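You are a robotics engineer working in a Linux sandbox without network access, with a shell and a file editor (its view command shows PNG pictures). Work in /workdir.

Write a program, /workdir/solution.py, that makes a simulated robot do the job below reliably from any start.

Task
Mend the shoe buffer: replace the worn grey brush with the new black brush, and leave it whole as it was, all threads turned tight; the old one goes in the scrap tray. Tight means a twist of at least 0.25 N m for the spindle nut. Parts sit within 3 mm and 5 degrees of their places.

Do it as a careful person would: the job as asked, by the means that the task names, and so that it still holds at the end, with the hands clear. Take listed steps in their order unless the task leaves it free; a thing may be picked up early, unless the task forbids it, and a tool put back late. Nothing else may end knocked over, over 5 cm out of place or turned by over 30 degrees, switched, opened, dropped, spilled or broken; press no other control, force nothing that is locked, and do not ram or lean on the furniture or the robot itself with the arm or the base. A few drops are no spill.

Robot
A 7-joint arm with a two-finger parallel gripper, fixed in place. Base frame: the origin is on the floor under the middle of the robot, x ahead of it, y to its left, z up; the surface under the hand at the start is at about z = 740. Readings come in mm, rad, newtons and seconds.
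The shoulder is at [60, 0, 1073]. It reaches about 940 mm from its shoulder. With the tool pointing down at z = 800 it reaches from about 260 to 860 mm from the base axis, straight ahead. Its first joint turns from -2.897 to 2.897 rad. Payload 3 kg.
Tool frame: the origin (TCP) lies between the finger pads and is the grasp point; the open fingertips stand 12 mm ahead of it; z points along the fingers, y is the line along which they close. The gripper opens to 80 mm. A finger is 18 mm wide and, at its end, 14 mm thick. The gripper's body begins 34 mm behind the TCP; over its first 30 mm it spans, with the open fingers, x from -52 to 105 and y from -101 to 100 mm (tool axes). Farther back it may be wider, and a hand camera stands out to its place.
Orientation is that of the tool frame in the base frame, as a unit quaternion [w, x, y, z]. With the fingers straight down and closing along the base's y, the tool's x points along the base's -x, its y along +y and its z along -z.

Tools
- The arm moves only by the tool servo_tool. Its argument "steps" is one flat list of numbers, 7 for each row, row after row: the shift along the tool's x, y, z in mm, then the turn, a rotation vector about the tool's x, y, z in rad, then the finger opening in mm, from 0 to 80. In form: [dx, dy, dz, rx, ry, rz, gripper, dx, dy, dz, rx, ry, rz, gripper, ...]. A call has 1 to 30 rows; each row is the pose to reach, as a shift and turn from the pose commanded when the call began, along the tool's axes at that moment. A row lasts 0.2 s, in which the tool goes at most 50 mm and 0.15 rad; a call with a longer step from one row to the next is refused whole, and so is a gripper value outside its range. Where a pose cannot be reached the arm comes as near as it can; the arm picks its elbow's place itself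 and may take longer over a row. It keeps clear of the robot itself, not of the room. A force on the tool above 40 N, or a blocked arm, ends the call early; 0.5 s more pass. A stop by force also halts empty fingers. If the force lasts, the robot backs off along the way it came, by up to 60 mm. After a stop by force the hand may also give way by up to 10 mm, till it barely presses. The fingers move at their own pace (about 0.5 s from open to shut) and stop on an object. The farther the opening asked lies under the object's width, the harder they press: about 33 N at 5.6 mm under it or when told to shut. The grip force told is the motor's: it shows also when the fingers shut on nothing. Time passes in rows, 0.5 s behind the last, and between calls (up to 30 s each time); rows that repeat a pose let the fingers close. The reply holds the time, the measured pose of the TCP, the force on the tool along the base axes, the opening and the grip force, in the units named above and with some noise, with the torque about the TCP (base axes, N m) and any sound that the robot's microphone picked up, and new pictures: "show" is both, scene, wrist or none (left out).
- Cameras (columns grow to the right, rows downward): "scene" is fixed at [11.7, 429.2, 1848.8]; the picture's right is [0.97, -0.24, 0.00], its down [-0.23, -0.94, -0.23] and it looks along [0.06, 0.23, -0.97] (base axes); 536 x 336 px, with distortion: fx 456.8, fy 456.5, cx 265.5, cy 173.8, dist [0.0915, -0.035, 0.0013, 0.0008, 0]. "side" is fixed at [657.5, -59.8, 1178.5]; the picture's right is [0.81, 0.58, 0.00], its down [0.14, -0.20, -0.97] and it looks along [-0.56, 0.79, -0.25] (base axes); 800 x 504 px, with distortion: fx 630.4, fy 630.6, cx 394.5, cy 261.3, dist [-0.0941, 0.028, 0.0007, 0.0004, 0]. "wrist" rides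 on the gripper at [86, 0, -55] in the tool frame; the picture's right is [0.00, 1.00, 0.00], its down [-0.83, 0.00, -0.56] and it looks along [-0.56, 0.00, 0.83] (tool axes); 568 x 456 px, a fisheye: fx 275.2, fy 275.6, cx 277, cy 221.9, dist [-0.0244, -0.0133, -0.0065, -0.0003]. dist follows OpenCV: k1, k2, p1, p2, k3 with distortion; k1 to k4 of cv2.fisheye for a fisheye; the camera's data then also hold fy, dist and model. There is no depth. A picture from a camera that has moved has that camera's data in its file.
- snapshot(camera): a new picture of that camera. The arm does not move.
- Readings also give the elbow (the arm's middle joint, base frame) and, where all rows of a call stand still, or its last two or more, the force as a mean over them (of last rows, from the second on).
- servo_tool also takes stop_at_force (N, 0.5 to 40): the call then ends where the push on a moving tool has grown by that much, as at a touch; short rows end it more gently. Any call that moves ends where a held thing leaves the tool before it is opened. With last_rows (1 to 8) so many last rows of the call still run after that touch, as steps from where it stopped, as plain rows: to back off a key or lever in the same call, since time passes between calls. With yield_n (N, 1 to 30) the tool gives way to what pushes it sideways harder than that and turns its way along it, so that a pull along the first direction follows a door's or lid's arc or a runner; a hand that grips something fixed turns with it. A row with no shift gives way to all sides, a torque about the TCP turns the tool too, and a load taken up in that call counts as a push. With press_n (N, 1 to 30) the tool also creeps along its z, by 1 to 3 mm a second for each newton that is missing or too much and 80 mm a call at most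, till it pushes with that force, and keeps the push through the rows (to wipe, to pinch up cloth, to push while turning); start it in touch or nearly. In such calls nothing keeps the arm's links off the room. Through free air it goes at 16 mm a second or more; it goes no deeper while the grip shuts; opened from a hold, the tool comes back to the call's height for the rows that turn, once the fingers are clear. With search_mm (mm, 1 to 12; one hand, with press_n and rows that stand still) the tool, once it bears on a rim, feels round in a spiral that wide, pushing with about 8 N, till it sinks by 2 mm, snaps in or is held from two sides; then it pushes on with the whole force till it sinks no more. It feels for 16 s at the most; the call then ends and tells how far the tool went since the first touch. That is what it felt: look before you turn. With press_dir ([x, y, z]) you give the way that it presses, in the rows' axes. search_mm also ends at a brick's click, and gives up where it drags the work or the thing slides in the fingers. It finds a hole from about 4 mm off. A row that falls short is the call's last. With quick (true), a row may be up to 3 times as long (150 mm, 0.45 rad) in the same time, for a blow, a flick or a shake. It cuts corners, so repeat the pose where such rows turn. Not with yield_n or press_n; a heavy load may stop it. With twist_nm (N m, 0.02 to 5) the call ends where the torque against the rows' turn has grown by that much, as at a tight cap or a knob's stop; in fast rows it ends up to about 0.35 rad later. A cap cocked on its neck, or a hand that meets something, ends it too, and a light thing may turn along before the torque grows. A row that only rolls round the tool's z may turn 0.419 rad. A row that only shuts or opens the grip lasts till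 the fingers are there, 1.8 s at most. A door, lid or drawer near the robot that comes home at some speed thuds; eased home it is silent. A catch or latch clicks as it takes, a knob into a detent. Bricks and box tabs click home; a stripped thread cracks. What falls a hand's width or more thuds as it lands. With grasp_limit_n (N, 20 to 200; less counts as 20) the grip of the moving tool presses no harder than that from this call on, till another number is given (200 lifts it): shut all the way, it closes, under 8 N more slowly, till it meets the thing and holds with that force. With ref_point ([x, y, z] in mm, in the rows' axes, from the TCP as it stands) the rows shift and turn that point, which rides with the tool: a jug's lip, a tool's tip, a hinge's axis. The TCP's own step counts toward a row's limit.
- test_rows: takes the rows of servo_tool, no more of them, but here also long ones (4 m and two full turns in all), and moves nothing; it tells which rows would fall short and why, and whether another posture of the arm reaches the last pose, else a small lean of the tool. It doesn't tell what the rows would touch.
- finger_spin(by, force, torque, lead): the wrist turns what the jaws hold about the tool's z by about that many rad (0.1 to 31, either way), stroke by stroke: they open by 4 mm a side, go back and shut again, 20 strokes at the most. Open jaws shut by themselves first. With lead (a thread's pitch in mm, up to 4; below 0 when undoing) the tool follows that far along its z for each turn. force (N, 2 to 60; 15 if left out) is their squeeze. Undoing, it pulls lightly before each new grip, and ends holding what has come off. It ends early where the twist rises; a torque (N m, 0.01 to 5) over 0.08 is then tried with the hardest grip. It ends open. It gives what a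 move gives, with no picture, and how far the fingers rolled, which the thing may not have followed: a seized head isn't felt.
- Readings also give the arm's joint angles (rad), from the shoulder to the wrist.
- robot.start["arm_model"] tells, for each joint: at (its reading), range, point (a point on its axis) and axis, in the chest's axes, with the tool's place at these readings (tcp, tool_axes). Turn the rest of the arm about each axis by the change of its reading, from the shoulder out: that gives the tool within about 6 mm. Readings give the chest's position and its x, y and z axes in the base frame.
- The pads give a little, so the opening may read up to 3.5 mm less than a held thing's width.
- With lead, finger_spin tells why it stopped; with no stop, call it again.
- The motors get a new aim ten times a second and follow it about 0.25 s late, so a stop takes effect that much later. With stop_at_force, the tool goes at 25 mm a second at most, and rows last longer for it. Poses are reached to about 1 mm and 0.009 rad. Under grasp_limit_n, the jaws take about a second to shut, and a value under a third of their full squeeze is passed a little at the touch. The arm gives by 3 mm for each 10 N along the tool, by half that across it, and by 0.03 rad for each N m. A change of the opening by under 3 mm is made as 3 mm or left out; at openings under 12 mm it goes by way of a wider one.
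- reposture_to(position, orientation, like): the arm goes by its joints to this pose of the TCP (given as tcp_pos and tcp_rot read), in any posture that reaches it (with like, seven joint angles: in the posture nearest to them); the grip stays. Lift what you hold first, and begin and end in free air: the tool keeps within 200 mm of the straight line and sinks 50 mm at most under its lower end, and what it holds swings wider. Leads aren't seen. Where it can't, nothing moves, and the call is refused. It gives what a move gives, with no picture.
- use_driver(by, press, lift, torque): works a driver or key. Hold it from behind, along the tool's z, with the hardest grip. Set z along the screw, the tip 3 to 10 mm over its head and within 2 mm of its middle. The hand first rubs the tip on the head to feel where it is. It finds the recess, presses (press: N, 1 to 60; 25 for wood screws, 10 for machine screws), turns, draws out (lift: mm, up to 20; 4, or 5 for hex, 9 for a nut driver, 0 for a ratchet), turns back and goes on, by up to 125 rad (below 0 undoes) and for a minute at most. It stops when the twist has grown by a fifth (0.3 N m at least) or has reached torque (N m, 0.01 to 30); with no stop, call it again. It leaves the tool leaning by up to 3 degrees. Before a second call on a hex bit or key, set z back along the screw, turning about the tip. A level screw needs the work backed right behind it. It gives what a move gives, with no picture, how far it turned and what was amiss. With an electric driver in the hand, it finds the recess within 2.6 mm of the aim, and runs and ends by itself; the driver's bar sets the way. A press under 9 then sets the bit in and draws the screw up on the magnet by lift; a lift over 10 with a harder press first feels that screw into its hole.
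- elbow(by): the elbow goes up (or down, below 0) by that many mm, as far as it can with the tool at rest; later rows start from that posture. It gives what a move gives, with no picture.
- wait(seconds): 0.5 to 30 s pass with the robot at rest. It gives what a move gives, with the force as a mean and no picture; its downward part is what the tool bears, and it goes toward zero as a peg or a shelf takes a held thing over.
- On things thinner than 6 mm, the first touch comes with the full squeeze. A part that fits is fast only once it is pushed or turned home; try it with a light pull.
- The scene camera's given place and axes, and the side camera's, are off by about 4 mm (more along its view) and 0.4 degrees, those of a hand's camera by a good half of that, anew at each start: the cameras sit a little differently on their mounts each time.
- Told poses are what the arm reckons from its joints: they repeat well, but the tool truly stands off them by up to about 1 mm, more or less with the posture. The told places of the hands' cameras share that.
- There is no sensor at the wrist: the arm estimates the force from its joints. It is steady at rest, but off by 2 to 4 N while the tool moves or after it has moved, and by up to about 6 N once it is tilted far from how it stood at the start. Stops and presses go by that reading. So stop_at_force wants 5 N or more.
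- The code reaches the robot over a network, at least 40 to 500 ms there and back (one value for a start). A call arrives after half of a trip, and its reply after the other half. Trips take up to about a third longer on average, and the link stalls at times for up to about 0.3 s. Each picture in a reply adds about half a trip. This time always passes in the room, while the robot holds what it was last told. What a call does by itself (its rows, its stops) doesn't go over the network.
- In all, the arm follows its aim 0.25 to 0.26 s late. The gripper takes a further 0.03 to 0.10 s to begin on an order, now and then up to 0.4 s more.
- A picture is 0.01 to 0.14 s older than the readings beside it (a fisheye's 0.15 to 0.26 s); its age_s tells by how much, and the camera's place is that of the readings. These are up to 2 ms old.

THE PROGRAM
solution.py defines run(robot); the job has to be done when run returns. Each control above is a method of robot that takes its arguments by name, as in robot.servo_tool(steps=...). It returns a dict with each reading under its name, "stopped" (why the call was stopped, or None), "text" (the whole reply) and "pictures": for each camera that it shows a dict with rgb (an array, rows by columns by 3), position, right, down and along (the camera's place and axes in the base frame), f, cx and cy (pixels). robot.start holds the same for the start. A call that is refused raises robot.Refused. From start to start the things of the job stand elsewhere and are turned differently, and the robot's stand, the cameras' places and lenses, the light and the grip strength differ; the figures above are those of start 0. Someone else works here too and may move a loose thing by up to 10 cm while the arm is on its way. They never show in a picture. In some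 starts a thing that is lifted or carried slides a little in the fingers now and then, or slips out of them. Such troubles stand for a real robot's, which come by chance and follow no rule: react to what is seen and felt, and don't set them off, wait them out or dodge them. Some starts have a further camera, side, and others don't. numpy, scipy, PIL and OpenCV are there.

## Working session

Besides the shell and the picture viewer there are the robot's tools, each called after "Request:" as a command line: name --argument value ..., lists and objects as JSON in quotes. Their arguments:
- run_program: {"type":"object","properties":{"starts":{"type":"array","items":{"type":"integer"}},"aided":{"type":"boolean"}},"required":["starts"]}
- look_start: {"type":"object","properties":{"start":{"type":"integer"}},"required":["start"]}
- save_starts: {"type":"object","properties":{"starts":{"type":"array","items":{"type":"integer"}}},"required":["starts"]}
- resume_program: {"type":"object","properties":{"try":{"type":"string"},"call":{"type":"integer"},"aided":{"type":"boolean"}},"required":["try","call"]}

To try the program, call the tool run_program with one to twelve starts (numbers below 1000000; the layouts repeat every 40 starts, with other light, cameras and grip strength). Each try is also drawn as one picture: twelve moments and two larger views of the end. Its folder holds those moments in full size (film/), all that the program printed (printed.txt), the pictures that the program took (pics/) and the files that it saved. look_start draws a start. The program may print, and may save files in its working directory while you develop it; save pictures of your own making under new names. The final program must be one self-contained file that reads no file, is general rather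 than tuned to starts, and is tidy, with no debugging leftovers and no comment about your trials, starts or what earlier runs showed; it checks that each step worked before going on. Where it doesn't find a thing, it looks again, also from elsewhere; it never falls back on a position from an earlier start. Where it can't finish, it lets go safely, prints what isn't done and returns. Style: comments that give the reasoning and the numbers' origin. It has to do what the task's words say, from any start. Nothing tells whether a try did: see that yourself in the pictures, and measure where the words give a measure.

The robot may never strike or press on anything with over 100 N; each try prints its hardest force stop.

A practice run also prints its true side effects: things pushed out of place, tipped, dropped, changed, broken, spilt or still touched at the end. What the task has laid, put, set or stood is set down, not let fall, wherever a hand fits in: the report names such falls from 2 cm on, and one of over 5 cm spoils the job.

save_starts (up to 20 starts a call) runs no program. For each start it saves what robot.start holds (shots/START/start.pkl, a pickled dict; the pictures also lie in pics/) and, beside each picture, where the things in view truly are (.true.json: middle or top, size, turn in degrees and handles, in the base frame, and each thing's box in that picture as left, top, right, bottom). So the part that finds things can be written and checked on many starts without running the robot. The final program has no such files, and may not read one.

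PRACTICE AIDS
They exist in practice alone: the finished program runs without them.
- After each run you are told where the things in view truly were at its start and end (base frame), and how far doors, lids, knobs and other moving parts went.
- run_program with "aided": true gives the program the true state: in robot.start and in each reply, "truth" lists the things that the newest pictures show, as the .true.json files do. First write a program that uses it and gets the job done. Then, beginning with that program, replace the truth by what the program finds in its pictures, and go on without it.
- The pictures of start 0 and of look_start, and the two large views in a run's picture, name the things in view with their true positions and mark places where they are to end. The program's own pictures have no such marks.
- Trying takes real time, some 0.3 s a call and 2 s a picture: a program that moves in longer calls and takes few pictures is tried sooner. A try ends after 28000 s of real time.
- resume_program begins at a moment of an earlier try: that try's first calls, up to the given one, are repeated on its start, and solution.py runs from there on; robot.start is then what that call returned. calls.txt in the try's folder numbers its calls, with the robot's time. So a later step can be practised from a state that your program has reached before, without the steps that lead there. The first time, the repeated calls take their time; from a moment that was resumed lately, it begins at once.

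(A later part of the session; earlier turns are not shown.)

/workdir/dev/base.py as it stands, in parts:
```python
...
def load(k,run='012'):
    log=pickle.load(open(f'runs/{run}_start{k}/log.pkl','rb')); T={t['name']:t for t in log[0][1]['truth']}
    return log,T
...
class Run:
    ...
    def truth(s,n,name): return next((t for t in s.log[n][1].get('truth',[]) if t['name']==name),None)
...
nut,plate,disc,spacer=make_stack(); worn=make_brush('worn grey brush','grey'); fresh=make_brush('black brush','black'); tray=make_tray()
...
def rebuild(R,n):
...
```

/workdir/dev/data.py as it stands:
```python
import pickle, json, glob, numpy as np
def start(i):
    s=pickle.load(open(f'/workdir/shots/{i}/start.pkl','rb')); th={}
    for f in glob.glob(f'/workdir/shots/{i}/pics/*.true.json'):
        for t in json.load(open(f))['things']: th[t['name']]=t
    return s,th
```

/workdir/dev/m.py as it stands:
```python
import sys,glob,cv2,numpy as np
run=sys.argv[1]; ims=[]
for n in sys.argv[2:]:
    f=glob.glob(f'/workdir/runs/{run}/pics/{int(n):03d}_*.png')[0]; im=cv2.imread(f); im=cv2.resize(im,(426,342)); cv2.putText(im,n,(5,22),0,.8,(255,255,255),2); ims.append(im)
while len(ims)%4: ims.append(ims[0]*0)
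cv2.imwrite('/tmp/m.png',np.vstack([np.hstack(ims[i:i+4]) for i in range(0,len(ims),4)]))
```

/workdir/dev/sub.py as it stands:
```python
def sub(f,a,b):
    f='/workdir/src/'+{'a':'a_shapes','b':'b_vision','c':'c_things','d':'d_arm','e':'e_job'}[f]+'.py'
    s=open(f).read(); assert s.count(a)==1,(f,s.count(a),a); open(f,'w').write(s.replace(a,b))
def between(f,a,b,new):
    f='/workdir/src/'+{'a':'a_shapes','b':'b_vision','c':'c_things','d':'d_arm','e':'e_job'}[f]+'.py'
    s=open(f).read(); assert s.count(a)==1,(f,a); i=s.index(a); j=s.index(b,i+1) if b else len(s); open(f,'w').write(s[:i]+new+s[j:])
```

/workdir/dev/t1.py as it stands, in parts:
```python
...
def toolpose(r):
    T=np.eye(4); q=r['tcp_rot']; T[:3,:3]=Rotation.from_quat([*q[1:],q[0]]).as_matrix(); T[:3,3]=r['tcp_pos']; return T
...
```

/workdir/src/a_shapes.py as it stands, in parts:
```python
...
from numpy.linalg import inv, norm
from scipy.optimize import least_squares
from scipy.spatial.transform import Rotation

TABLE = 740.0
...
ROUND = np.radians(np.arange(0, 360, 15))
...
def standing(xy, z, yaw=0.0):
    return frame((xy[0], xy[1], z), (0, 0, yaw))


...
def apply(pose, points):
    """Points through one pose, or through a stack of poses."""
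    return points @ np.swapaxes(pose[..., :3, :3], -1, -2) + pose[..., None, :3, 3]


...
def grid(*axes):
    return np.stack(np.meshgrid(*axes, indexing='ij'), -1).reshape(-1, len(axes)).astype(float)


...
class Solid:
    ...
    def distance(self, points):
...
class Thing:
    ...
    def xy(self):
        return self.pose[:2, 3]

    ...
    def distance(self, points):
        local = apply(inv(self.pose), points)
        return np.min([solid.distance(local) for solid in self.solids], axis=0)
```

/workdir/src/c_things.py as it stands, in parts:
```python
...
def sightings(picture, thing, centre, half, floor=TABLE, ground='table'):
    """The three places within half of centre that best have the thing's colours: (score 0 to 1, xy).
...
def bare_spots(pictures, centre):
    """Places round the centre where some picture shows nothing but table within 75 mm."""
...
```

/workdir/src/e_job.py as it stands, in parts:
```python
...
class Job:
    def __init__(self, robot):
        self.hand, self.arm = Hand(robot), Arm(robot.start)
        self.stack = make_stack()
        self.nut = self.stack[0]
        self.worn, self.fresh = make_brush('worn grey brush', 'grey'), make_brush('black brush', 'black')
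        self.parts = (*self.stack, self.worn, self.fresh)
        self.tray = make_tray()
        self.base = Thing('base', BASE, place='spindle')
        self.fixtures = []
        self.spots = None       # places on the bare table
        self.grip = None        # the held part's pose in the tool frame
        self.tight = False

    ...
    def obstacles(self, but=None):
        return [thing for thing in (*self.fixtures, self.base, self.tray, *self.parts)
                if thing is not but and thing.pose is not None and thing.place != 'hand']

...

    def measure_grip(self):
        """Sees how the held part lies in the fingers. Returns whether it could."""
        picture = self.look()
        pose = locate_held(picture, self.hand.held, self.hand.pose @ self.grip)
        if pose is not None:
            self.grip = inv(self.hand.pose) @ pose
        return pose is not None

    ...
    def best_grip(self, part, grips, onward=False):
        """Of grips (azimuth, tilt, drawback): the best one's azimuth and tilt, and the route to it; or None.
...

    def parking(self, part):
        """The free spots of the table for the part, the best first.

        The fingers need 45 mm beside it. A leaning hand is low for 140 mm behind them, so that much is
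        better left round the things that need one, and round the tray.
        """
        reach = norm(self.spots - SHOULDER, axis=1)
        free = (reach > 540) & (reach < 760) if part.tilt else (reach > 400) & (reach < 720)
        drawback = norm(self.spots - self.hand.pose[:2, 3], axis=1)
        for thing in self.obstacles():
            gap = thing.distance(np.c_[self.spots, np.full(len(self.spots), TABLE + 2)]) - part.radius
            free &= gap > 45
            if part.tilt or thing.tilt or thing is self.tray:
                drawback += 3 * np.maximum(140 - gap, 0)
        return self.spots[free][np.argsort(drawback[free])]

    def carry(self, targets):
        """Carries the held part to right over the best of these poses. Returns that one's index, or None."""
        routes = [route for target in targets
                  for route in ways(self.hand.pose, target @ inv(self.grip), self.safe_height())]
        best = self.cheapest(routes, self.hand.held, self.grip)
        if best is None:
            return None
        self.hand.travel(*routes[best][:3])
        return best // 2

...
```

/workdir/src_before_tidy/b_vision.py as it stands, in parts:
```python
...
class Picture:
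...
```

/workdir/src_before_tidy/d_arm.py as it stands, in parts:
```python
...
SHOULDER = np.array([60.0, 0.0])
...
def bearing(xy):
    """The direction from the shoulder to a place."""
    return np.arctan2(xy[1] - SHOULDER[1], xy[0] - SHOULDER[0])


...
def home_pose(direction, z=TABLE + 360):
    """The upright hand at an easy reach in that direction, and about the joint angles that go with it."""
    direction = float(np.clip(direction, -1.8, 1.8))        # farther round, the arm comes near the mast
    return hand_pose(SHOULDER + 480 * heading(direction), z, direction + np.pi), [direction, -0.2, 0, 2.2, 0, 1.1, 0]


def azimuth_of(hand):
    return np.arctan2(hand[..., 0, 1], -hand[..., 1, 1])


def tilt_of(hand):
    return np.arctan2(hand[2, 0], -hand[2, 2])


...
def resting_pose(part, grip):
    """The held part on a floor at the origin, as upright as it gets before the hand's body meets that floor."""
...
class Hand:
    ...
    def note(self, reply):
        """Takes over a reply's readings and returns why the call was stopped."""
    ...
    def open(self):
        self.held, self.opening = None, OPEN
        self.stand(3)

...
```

View /tmp/m.png

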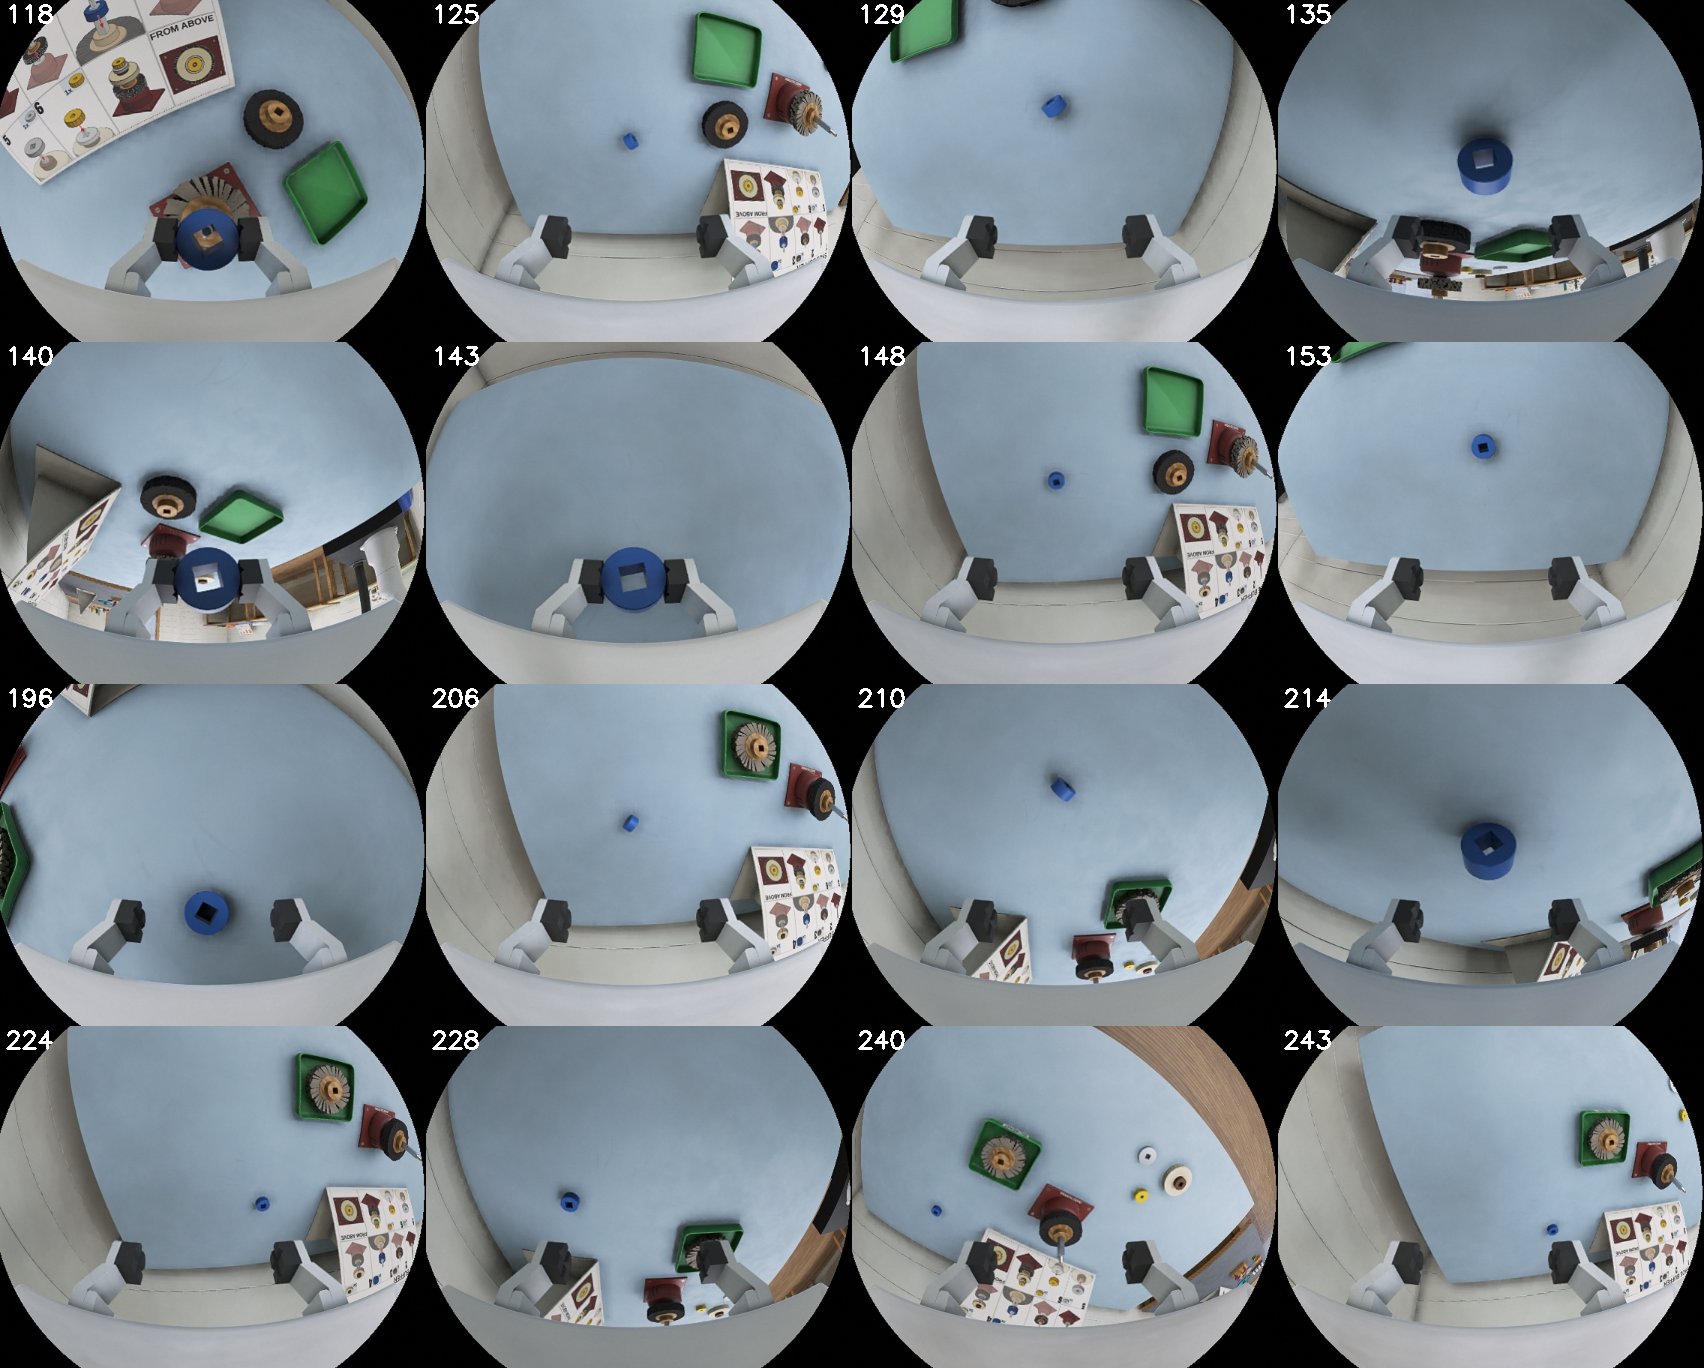

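```bash
cd /workdir; cat > dev/slips.py <<'P'
import sys; sys.path.insert(0,'/workdir/dev')
from base import *
import os
for f in sorted(glob.glob('runs/*/log.pkl')):
    name=f.split('/')[1]
    if len(sys.argv)>1 and name<sys.argv[1]: continue
    try: R=Run(name)
    except Exception as e: continue
    shut=None
    for n,(w,r,j) in R.log.items():
        if w.endswith('shut'): shut=n
        if 'left the tool' in (r.get('stopped') or '') and j and j['held']:
            part=j['held']; p=np.array(r['tcp_pos']); P=toolpose(r)
            after=next(((k,R.truth(k,part)) for k in R.log if k>n and R.log[k][1]['pictures'] and R.truth(k,part)),(None,None))
            t=after[1]
            print(name,n,part,w.split('.',1)[-1],p.round(0),'tilt %.0f'%np.degrees(tilt_of(P)),'az %.0f'%np.degrees(azimuth_of(P)),'| ->',t and (np.round(t['centre']),'d',(np.array(t['centre'])[:2]-p[:2]).round(0),'tilt',t['tilt']))
P
python dev/slips.py 2>&1 | cut -c1-230; python - <<'P'
import sys; sys.path.insert(0,'/workdir/dev')
from base import *
import json
def pic(run,n):
    f=glob.glob(f'/workdir/runs/{run}/pics/{n:03d}_*.png')[0]; d=json.load(open(f[:-4]+'.json')); d['rgb']=cv2.imread(f)[...,::-1].copy(); d.setdefault('model','pinhole')
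    return Picture(d)
p=pic('026_start1039',224); print(sightings(p,spacer,np.array([800,0.]),300))
for run in ('026_start1036','026_start1039'):
    p=pic(run,0); s=bare_spots([p],np.array([640,300.])); print(run,s.min(0),s.max(0))
P
```

```text
014_start4 119 worn grey brush rise.travel [409. 612. 863.] tilt 0 az -30 | -> (array([405., 609., 759.]), 'd', array([-4., -3.]), 'tilt', 0)
016_start1 363 clamp plate rise.travel [460. 380. 856.] tilt -0 az -180 | -> (array([461., 376., 745.]), 'd', array([ 1., -4.]), 'tilt', 0)
016_start5 73 spindle spacer carry.travel [790.  82. 948.] tilt 45 az -60 | -> (array([793.,  81., 756.]), 'd', array([ 3., -1.]), 'tilt', 90)
020_start4 76 spindle spacer park.lay.travel [ 768. -136.  870.] tilt 45 az -90 | -> (array([ 771., -191.,  748.]), 'd', array([  2., -54.]), 'tilt', 0)
020_start5 44 clamp plate park.lay.carry.travel [531. 440. 946.] tilt 0 az -15 | -> (array([553., 458., 936.]), 'd', array([22., 18.]), 'tilt', 180)
023_start20 158 clamp plate take.rise.travel [660. 360. 942.] tilt -0 az -112 | -> (array([658., 360., 745.]), 'd', array([-2., -0.]), 'tilt', 0)
023_start21 121 spindle spacer take.rise.travel [ 760. -207.  932.] tilt 45 az -82 | -> (array([ 763., -142.,  748.]), 'd', array([ 3., 65.]), 'tilt', 0)
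025_start30 37 spindle nut park.lay.carry.travel [289. 670. 946.] tilt -0 az 90 | -> (array([348., 592., 749.]), 'd', array([ 59., -78.]), 'tilt', 180)
025_start30 55 spindle nut park.lay.travel [256. 610. 852.] tilt -32 az -30 | -> (array([260., 606., 749.]), 'd', array([ 4., -4.]), 'tilt', 0)
025_start31 150 polishing disc mount.carry.travel [643. 445. 967.] tilt 0 az -61 | -> (array([620., 457., 755.]), 'd', array([-23.,  12.]), 'tilt', 0)
[(np.float32(0.94193137), array([881.,  63.])), (np.float32(0.10798771), array([845.,  45.])), (np.float32(1.5078916e-08), array([ 875., -240.]))]
026_start1036 [ 310. -180.] [1000.  780.]
026_start1039 [ 370. -180.] [1060.  780.]
```

```bash
cd /workdir; cat > dev/parks.py <<'P'
import sys; sys.path.insert(0,'/workdir/dev')
from base import *
from scipy.spatial import ConvexHull
names=[f.split('/')[1] for f in sorted(glob.glob('runs/02[035]_*/log.pkl'))]
ims=[]
for name in names[:32]:
    R=Run(name)
    n=next((n for n,(w,r,j) in R.log.items() if j and j['held']=='worn grey brush'),None)
    if n is None: continue
    job=rebuild(R,n)
    im=np.full((330,330,3),255,np.uint8); c=job.base.xy
    px=lambda xy:(int(165-(xy[1]-c[1])/4),int(165-(xy[0]-c[0])/4))
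    for s in job.spots: cv2.circle(im,px(s),1,(150,150,150),-1)
    for r in (540,760): cv2.circle(im,px(SHOULDER),r//4,(200,200,255),1)
    for t,col in zip((job.base,job.tray,job.fresh,*job.stack),((160,0,0),(0,160,0),(0,0,0),(220,200,0),(120,120,120),(200,150,100),(0,0,255))): cv2.circle(im,px(t.xy),int(t.radius/4),col,-1)
    cv2.polylines(im,[np.array([px(p) for p in apply(job.fixtures[-1].pose,np.array([[-207,-151,0],[207,-151,0],[207,151,0],[-207,151,0.]]))])],True,(255,0,255),1)
    h=ConvexHull(job.spots); depth=lambda xy:-(h.equations@np.r_[xy,1]).max()
    cv2.putText(im,name[4:]+' %d %d'%(norm(job.stack[3].xy-c),depth(job.stack[3].xy)),(3,14),0,.5,(0,0,0),1); cv2.rectangle(im,(0,0),(329,329),(0,0,0),1)
    print(name,c.round(0),[(int(norm(t.xy-c)),int(depth(t.xy))) for t in job.stack])
    ims.append(im)
while len(ims)%6: ims.append(ims[0]*0)
cv2.imwrite('/tmp/m.png',np.vstack([np.hstack(ims[i:i+6]) for i in range(0,len(ims),6)])[...,::-1])
P
python dev/parks.py
```

```text
020_start0 [ 71. 690.] [(210, 264), (201, 190), (201, 139), (395, 89)]
020_start10 [689. 230.] [(201, 239), (234, 149), (212, 119), (376, 135)]
020_start11 [740. 179.] [(189, 257), (210, 169), (212, 114), (362, 150)]
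020_start12 [639. 380.] [(192, 210), (241, 120), (340, 89), (295, 210)]
020_start2 [ 651. -323.] [(201, 276), (209, 191), (216, 127), (371, 119)]
020_start4 [740. 281.] [(212, 180), (189, 150), (318, 120), (473, 7)]
020_start5 [640. 379.] [(193, 209), (118, 242), (228, 119), (335, 179)]
020_start7 [740. 278.] [(212, 180), (189, 150), (319, 118), (392, 91)]
020_start8 [742. 180.] [(191, 259), (213, 171), (211, 120), (363, 149)]
020_start9 [741. 280.] [(211, 168), (189, 143), (319, 102), (393, 90)]
023_start13 [739. 182.] [(190, 268), (212, 180), (211, 120), (363, 149)]
023_start14 [691. 181.] [(192, 210), (212, 269), (229, 119), (362, 149)]
023_start15 [ 685. -360.] [(190, 242), (212, 158), (306, 152), (403, 180)]
023_start16 [ 20. 739.] [(189, 268), (213, 179), (212, 120), (380, 119)]
023_start17 [640. 282.] [(190, 270), (212, 179), (296, 209), (424, 60)]
023_start18 [397. 649.] [(182, 216), (219, 132), (306, 137), (423, 180)]
023_start19 [ 72. 689.] [(210, 269), (200, 240), (201, 150), (395, 89)]
023_start20 [691. 181.] [(192, 210), (183, 298), (229, 119), (362, 149)]
023_start21 [791. 181.] [(213, 118), (192, 179), (284, 178), (390, 90)]
023_start22 [689. 230.] [(202, 239), (235, 149), (212, 119), (375, 149)]
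025_start23 [690. 282.] [(201, 239), (234, 150), (212, 120), (420, 60)]
025_start24 [691. 332.] [(191, 211), (241, 120), (318, 120), (488, 0)]
025_start25 [ 651. -326.] [(201, 262), (210, 178), (217, 118), (371, 119)]
025_start26 [792. 230.] [(212, 179), (190, 149), (318, 119), (419, 60)]
025_start27 [ 722. -253.] [(212, 197), (248, 113), (254, 76), (406, 150)]
025_start28 [360. 685.] [(209, 180), (175, 162), (306, 72), (445, 150)]
025_start29 [690. 129.] [(210, 269), (215, 200), (281, 84), (378, 120)]
025_start3 [ 70. 691.] [(190, 270), (212, 179), (212, 119), (370, 120)]
025_start30 [468. 581.] [(208, 179), (190, 154), (295, 168), (402, 181)]
025_start31 [738. 380.] [(216, 149), (213, 118), (325, 58), (393, 90)]
```

View /tmp/m.png

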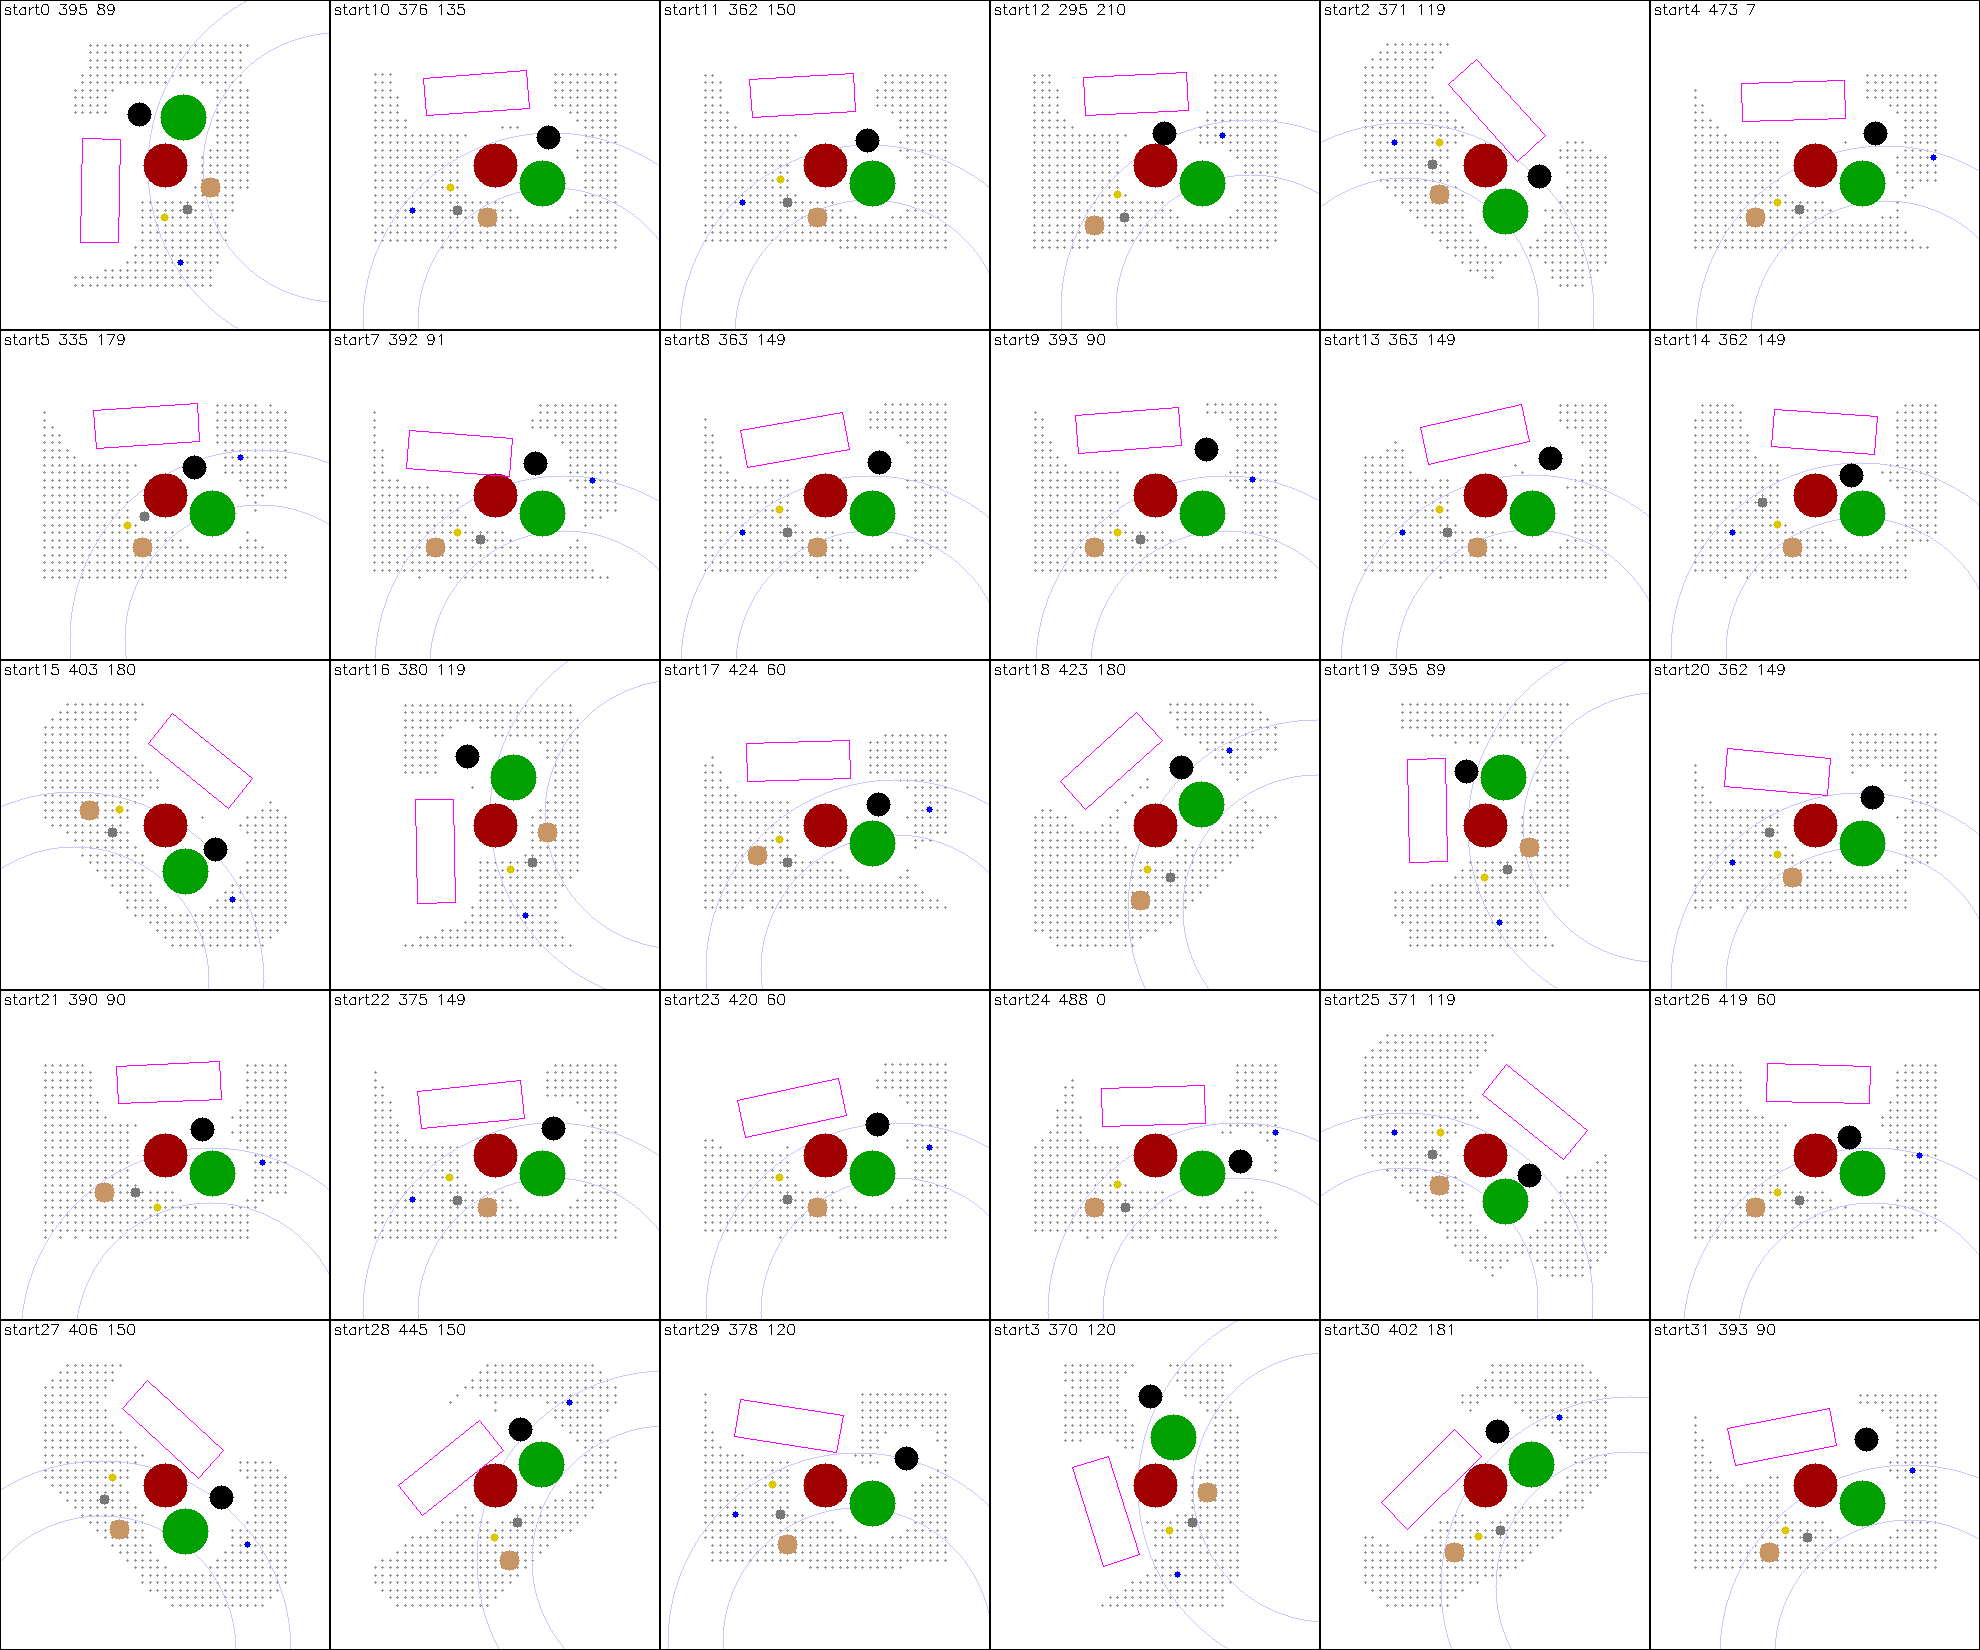

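```bash
cd /workdir; cat > /tmp/gf.py <<'P'
import sys; sys.path.insert(0,'/workdir/dev')
from base import *
for f in sorted(glob.glob('runs/02[035]_*/log.pkl')):
    R=Run(f.split('/')[1])
    print(f.split('/')[1],[(r['gripper_width'],r['gripper_force']) for n,(w,r,j) in R.log.items() if w.endswith('shut')][:5])
P
python /tmp/gf.py | head -34; cat dev/drops.py dev/probe.py; python dev/m.py 026_start1036 99 104 106 108
```

```text
020_start0 [(37.2, 33.0), (44.5, 32.7), (35.0, 32.3), (30.8, 32.8), (35.0, 32.9)]
020_start10 [(36.4, 36.6), (45.0, 36.6), (35.1, 37.1), (31.2, 36.8), (35.4, 36.4)]
020_start11 [(36.2, 40.8), (44.8, 42.7), (35.1, 41.7), (31.1, 41.9), (35.4, 40.9)]
020_start12 [(37.1, 40.1), (44.4, 41.1), (34.6, 41.0), (31.1, 41.3), (35.3, 40.5)]
020_start2 [(36.2, 40.5), (44.9, 40.1), (34.6, 41.0), (30.7, 40.4), (35.0, 41.4)]
020_start4 [(37.4, 31.1), (44.6, 30.6), (34.6, 30.8), (30.6, 31.4), (35.3, 31.1)]
020_start5 [(37.2, 39.7), (44.4, 39.5), (34.5, 40.3), (30.8, 39.8), (35.0, 39.8)]
020_start7 [(36.2, 39.5), (44.5, 40.1), (34.6, 39.9), (30.7, 39.8), (35.0, 40.3)]
020_start8 [(36.2, 40.2), (44.8, 39.7), (35.1, 39.7), (31.1, 39.4), (35.4, 39.8)]
020_start9 [(37.2, 35.3), (44.6, 36.5), (34.7, 36.6), (30.7, 35.7), (35.0, 36.0)]
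023_start13 [(36.3, 40.2), (44.9, 40.9), (35.0, 41.1), (31.0, 41.9), (35.3, 40.7)]
023_start14 [(36.4, 31.9), (44.5, 31.4), (35.0, 32.6), (30.9, 32.1), (35.4, 31.5)]
023_start15 [(36.3, 34.8), (45.1, 35.2), (34.8, 35.5), (31.0, 34.8), (35.2, 35.3)]
023_start16 [(37.2, 37.3), (45.0, 38.2), (35.1, 37.5), (30.9, 38.2), (35.4, 37.7)]
023_start17 [(37.1, 39.4), (44.8, 40.1), (34.9, 39.9), (31.0, 39.3), (34.9, 39.3)]
023_start18 [(36.4, 37.5), (44.5, 37.9), (34.7, 38.0), (31.1, 38.1), (35.3, 37.7)]
023_start19 [(37.1, 40.2), (44.4, 40.4), (35.1, 41.0), (30.7, 40.7), (35.1, 40.7)]
023_start20 [(36.3, 30.4), (44.5, 34.3), (35.1, 33.8), (31.1, 33.8), (35.4, 33.8)]
023_start21 [(36.3, 29.7), (44.7, 29.4), (34.9, 30.2), (31.1, 29.6), (35.3, 29.9)]
023_start22 [(36.1, 40.3), (45.0, 40.8), (35.1, 40.8), (30.9, 41.6), (35.1, 40.4)]
023_start3 []
023_start900000 []
025_start23 [(36.6, 37.0), (44.9, 38.0), (35.0, 37.8), (31.1, 37.5), (35.3, 37.7)]
025_start24 [(36.2, 32.9), (44.7, 33.2), (34.5, 33.0), (31.0, 33.1), (35.4, 33.0)]
025_start25 [(36.9, 42.7), (44.8, 43.5), (34.6, 44.0), (30.8, 43.8), (35.0, 43.8)]
025_start26 [(36.8, 38.6), (44.4, 39.2), (34.5, 38.8), (30.7, 38.6), (35.1, 38.7)]
025_start27 [(37.1, 40.7), (44.5, 40.6), (34.7, 41.0), (30.6, 40.9), (35.4, 40.6)]
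025_start28 [(36.3, 29.5), (44.7, 30.2), (34.8, 30.0), (30.9, 29.9), (35.4, 29.7)]
025_start29 [(36.7, 32.9), (44.5, 32.4), (34.7, 33.1), (31.1, 32.8), (35.3, 32.7)]
025_start3 [(37.8, 35.8), (44.8, 35.9), (35.3, 35.9), (31.1, 35.7), (35.3, 35.8)]
025_start30 [(36.0, 41.4), (36.0, 42.0), (44.4, 41.8), (34.6, 42.3), (30.4, 42.2)]
025_start31 [(37.3, 39.3), (44.6, 39.6), (34.8, 40.1), (30.5, 40.4), (35.1, 39.9)]
025_start32 [(36.8, 33.3), (44.4, 33.0), (34.6, 33.2), (30.8, 33.1), (35.0, 32.8)]
025_start900000 [(37.2, 35.5), (44.6, 36.0), (35.0, 35.6), (30.8, 35.7), (35.0, 36.0)]

# ======== dev: drop the parts in odd poses and take two views of each
import random
def _park(self):
    part = self.hand.held; rng = random.Random(repr(self.base.xy) + part.name)
    spots = self.parking(replace(part, tilt=TILT))
    small = not part.ledge
    tilt0 = tilt_of(self.hand.pose)
    tilt = (rng.choice([1.2, 1.5, 1.9, 2.3]) if tilt0 < .3 else rng.choice([-.5, -.8, 1.6])) if small else tilt0 + rng.choice([-.7, .5])
    for first in range(0, 40, 8):
        targets = [hand_pose(xy, TABLE + 170 + 70 * (tilt > 1.6), az, tilt) @ self.grip for xy in spots[first:first + 8] for az in ROUND[::2]]
        best = self.carry(targets)
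        if best is not None: break
        tilt = tilt0 + (tilt - tilt0) * .8
    self.hand.travel(targets[best] @ inv(self.grip))
    xy = self.hand.pose[:2, 3]
    self.hand.open(); self.hand.stand(10); self.rise(); self.go_home(bearing(xy))
    picture = self.look_at(xy)
    t = next((t for t in self.hand.reply['truth'] if t['name'] == part.name), None)
    if t:
        xy = np.array(t['centre'][:2]) + [rng.uniform(-10, 10), rng.uniform(-10, 10)]
        self.examine(part, xy)
        print(part.name, round(tilt, 2), t['centre'], t['tilt'])
    part.pose, part.place = standing(xy, TABLE), 'table'
    part.rings0 = part.rings
Job.park = _park
Job.look = lambda self: self.hand.look()
def _scrap(self):
    self.park()
    # the envelope: at which height does the empty hand touch the table?
    xy = self.parking(self.fresh)[0]
    for tilt in ([-.52, -.7] if self.base.xy[1] > 300 else [1.0, 1.1]):
        if self.go(*(hand_pose(xy, TABLE + 65, az, tilt) for az in ROUND)):
            self.hand.feel(at_height(self.hand.pose, TABLE + 20), 1.5, 6)
            print('touch', np.degrees(tilt_of(self.hand.pose)), self.hand.pose[2, 3] - TABLE, self.hand.reply['contact_force'], self.hand.reply['stopped'])
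            self.rise()
    raise Stuck('end of the experiment')
Job.scrap = _scrap

def run(robot):
    job = Job(robot); h = job.hand
    def show(tag):
        print(tag, h.pose[:3, 3].round(), round(np.degrees(azimuth_of(h.pose))), h.joints.round(2), h.reply['elbow'], h.reply['contact_force'], [l[40:] for l in h.reply['text'].split('\n') if 'reach' in l])
    show('start')
    for r in (420, 480, 540):
        for z in (1100, 1150, 1200):
            rows = []; last = h.pose
            for k in (1, 2, 3):
                nxt = hand_pose(SHOULDER + r * heading(bearing(h.pose[:2, 3]) + 0.3 * k), z, azimuth_of(h.pose) + 0.3 * k)
                rows += steps_between(last, nxt, 35, 0.13); last = nxt
            print(r, z, len(rows), robot.test_rows(steps=h.rows(rows))['text'][:150].replace('\n', ' | '))
    for k in range(5):
        try: h.travel(hand_pose(SHOULDER + 480 * heading(bearing(h.pose[:2, 3]) + 0.3), 1140, azimuth_of(h.pose) + 0.3))
        except Setback as e: print(e)
        show('step')
        for d, z in ((-0.5, 1100), (-0.5, 1200), (-1.2, 1200)):
            try: h.reposture(*home_pose(d, z)); show('home'); return
            except Setback as e: print('refused', d, z)
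```

View /tmp/m.png

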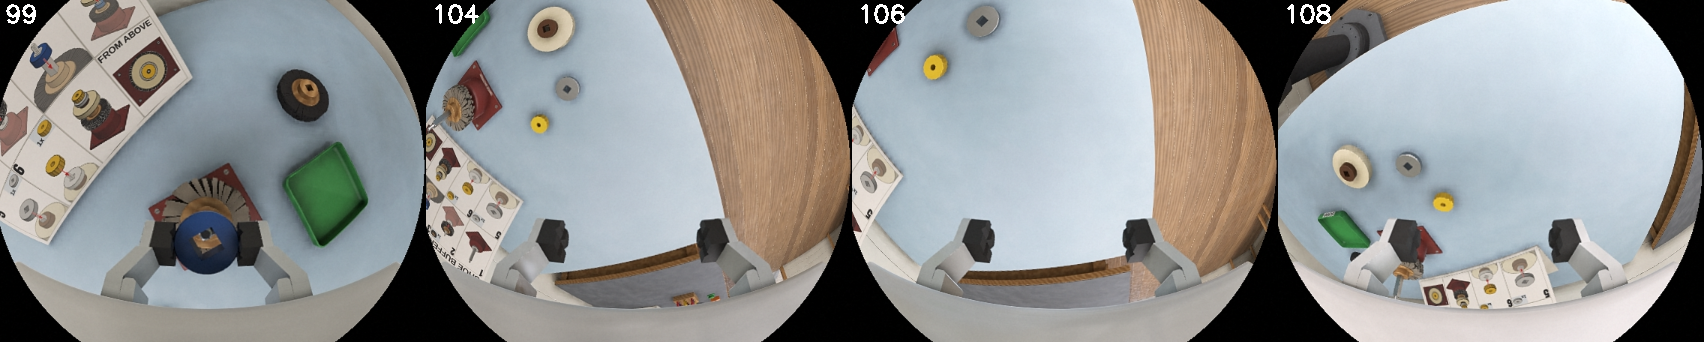

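```bash
cd /workdir; python - <<'P'
exec(open('/workdir/dev/sub.py').read())
sub('a',"from scipy.optimize import least_squares\n","from scipy.optimize import least_squares\nfrom scipy.spatial import ConvexHull\n")
between('e',"    def parking(self, part):","    def carry(self, targets):",'''    def parking(self, part):
        """The free spots of the table for the part, the best first.

        The fingers need 45 mm beside it. A leaning hand is low for 140 mm behind them, so that much is
        better left round the things that need one, and round the tray. A part that slips may roll, so
        short ways and the table's middle are better; the spacer rolls most easily and has the first choice.
        """
        reach = norm(self.spots - SHOULDER, axis=1)
        free = (reach > 540) & (reach < 760) if part.tilt else (reach > 400) & (reach < 720)
        edges = ConvexHull(self.spots).equations
        inland = -(self.spots @ edges[:, :2].T + edges[:, 2]).max(1)
        drawback = norm(self.spots - self.base.xy, axis=1) + np.maximum(150 - inland, 0)
        things = self.obstacles(part)
        if part is not self.spacer and self.spacer.place == self.worn.place == 'spindle':
            things += [replace(self.spacer, pose=standing(xy, TABLE)) for xy in self.parking(self.spacer)[:1]]
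        for thing in things:
            gap = thing.distance(np.c_[self.spots, np.full(len(self.spots), TABLE + 2)]) - part.radius
            free &= gap > 45
            if part.tilt or thing.tilt or thing is self.tray:
                drawback += 3 * np.maximum(140 - gap, 0)
        return self.spots[free][np.argsort(drawback[free])]

''')
sub('e',"        self.nut = self.stack[0]\n","        self.nut, self.spacer = self.stack[0], self.stack[-1]\n")
P
cat > dev/parks2.py <<'P'
import sys; sys.path.insert(0,'/workdir/dev')
from base import *
from multiprocessing import Pool
names=[f.split('/')[1] for f in sorted(glob.glob('runs/02[035]_*/log.pkl'))]
def one(name):
    R=Run(name)
    ns=[next((n for n,(w,r,j) in R.log.items() if j and j['held']==t.name and 'measure_grip' in w),None) for t in (nut,plate,disc,spacer)]
    if None in ns: return
    job=rebuild(R,ns[0]); info=[]
    job.hand.held=None
    for part,n in zip(job.stack,ns):
        w,r,j=R.log[n]; job.hand.note(r); job.grip=j['grip']; job.hand.held=part; part.place='hand'
        sp=job.parking(part); job.hand.travel=lambda *a,**k:None
        for first in range(0,len(sp),8):
            spots=np.array([standing(xy,TABLE,a) for xy in sp[first:first+8] for a in ROUND[::2]])
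            b=job.carry(spots@resting_pose(part,job.grip))
            if b is not None: break
        info.append(first+b//12)
        part.pose,part.place=spots[b],'table'; job.hand.held=None
    # can each be fetched again?
    ok=[]
    job.worn.place='tray'; job.worn.pose=standing(job.tray.xy,744)
    for part in (job.fresh,*job.stack[::-1]):
        home,post=home_pose(bearing(part.xy)); J=np.array([post],float)
        for _ in range(5): J,_r=job.arm.reach(J,home[None])
        job.hand.pose=home; job.hand.joints=J[0]
        p=job.best_grip(part,grid(ROUND+0.0,[part.tilt],[0]),onward=part.tilt>0); ok.append(int(p is not None))
    im=np.full((330,330,3),255,np.uint8); c=job.base.xy
    px=lambda xy:(int(165-(xy[1]-c[1])/4),int(165-(xy[0]-c[0])/4))
    for s in job.spots: cv2.circle(im,px(s),1,(150,150,150),-1)
    for r in (540,760): cv2.circle(im,px(SHOULDER),r//4,(200,200,255),1)
    for t,col in zip((job.base,job.tray,job.fresh,*job.stack),((160,0,0),(0,160,0),(0,0,0),(220,200,0),(120,120,120),(200,150,100),(0,0,255))): cv2.circle(im,px(t.xy),int(t.radius/4),col,-1)
    cv2.polylines(im,[np.array([px(p) for p in apply(job.fixtures[-1].pose,np.array([[-207,-151,0],[207,-151,0],[207,151,0],[-207,151,0.]]))])],True,(255,0,255),1)
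    h=ConvexHull(job.spots); depth=lambda xy:-(h.equations@np.r_[xy,1]).max()
    cv2.putText(im,name[4:]+' %d %d'%(norm(job.stack[3].xy-c),depth(job.stack[3].xy)),(3,14),0,.5,(0,0,0),1); cv2.rectangle(im,(0,0),(329,329),(0,0,0),1)
    print(name,[(int(norm(t.xy-c)),int(depth(t.xy))) for t in job.stack],'rank',[int(i) for i in info],'fetch',ok,flush=True)
    return im
ims=[i for i in Pool(4).map(one,names[:32]) if i is not None]
while len(ims)%6: ims.append(ims[0]*0)
cv2.imwrite('/tmp/m.png',np.vstack([np.hstack(ims[i:i+6]) for i in range(0,len(ims),6)])[...,::-1])
P
nproc; OMP_NUM_THREADS=1 python dev/parks2.py
```

```text
2
020_start11 [(152, 174), (256, 81), (339, 73), (189, 256)] rank [4, 3, 6, 4] fetch [1, 1, 1, 1, 1]
020_start0 [(182, 150), (234, 135), (362, 81), (210, 264)] rank [4, 7, 4, 2] fetch [1, 1, 0, 1, 1]
020_start2 [(189, 169), (271, 127), (445, 150), (216, 296)] rank [1, 5, 7, 2] fetch [1, 1, 1, 1, 1]
020_start5 [(351, 150), (192, 210), (318, 90), (247, 90)] rank [6, 2, 1, 3] fetch [1, 1, 1, 1, 1]
020_start10 [(152, 180), (256, 90), (296, 119), (182, 300)] rank [4, 3, 6, 4] fetch [1, 1, 1, 1, 1]
020_start12 [(268, 240), (192, 210), (318, 90), (394, 90)] rank [6, 2, 1, 5] fetch [1, 1, 1, 1, 1]
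020_start4 [(234, 180), (361, 90), (450, 30), (182, 150)] rank [0, 2, 2, 2] fetch [1, 1, 1, 1, 1]
020_start7 [(234, 180), (361, 90), (420, 60), (182, 150)] rank [0, 2, 4, 2] fetch [1, 1, 1, 1, 1]
020_start8 [(152, 179), (256, 85), (339, 75), (189, 259)] rank [4, 3, 7, 3] fetch [1, 1, 1, 1, 1]
023_start13 [(152, 180), (256, 90), (296, 116), (182, 273)] rank [4, 3, 7, 3] fetch [1, 1, 1, 1, 1]
023_start15 [(174, 162), (268, 75), (426, 150), (268, 237)] rank [1, 1, 3, 3] fetch [1, 1, 1, 1, 1]
023_start17 [(192, 180), (152, 180), (296, 120), (180, 300)] rank [3, 6, 5, 3] fetch [1, 1, 1, 1, 1]
020_start9 [(210, 116), (174, 171), (295, 49), (283, 163)] rank [5, 5, 4, 2] fetch [1, 1, 1, 1, 1]
023_start14 [(212, 180), (300, 150), (218, 120), (179, 300)] rank [3, 5, 0, 5] fetch [1, 1, 1, 1, 1]
023_start16 [(152, 180), (256, 90), (339, 83), (182, 298)] rank [4, 3, 7, 5] fetch [1, 1, 0, 1, 1]
023_start18 [(192, 137), (256, 90), (445, 150), (228, 231)] rank [1, 5, 2, 1] fetch [1, 1, 1, 1, 1]
025_start23 [(189, 150), (258, 120), (305, 30), (218, 214)] rank [2, 5, 4, 1] fetch [1, 1, 1, 1, 1]
023_start19 [(182, 150), (212, 180), (375, 123), (210, 270)] rank [5, 2, 7, 3] fetch [1, 1, 0, 1, 1]
023_start21 [(216, 210), (324, 150), (403, 30), (182, 150)] rank [0, 0, 3, 4] fetch [1, 1, 1, 1, 1]
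025_start25 [(174, 162), (210, 178), (364, 108), (258, 270)] rank [6, 2, 5, 2] fetch [1, 1, 1, 1, 1]
023_start20 [(192, 180), (152, 180), (296, 120), (210, 270)] rank [3, 6, 5, 3] fetch [1, 1, 1, 1, 1]
025_start24 [(192, 210), (296, 120), (424, 25), (180, 150)] rank [1, 0, 1, 2] fetch [1, 1, 1, 1, 1]
023_start22 [(152, 180), (256, 90), (296, 120), (182, 300)] rank [4, 3, 6, 5] fetch [1, 1, 1, 1, 1]
025_start26 [(318, 120), (169, 210), (424, 30), (210, 120)] rank [5, 2, 6, 1] fetch [1, 1, 1, 1, 1]
025_start27 [(212, 119), (218, 136), (426, 150), (201, 260)] rank [5, 5, 2, 6] fetch [1, 1, 1, 1, 1]
025_start29 [(212, 172), (161, 179), (375, 128), (210, 270)] rank [3, 4, 7, 1] fetch [1, 1, 1, 1, 1]
025_start30 [(192, 140), (256, 89), (432, 120), (241, 221)] rank [0, 5, 7, 3] fetch [1, 1, 1, 1, 1]
025_start28 [(241, 177), (361, 88), (445, 150), (192, 143)] rank [1, 3, 0, 0] fetch [1, 1, 1, 1, 1]
025_start31 [(216, 150), (342, 60), (421, 60), (212, 120)] rank [5, 2, 0, 3] fetch [1, 1, 1, 1, 1]
025_start3 [(152, 180), (256, 90), (429, 90), (218, 270)] rank [4, 3, 5, 2] fetch [1, 1, 0, 1, 1]
```

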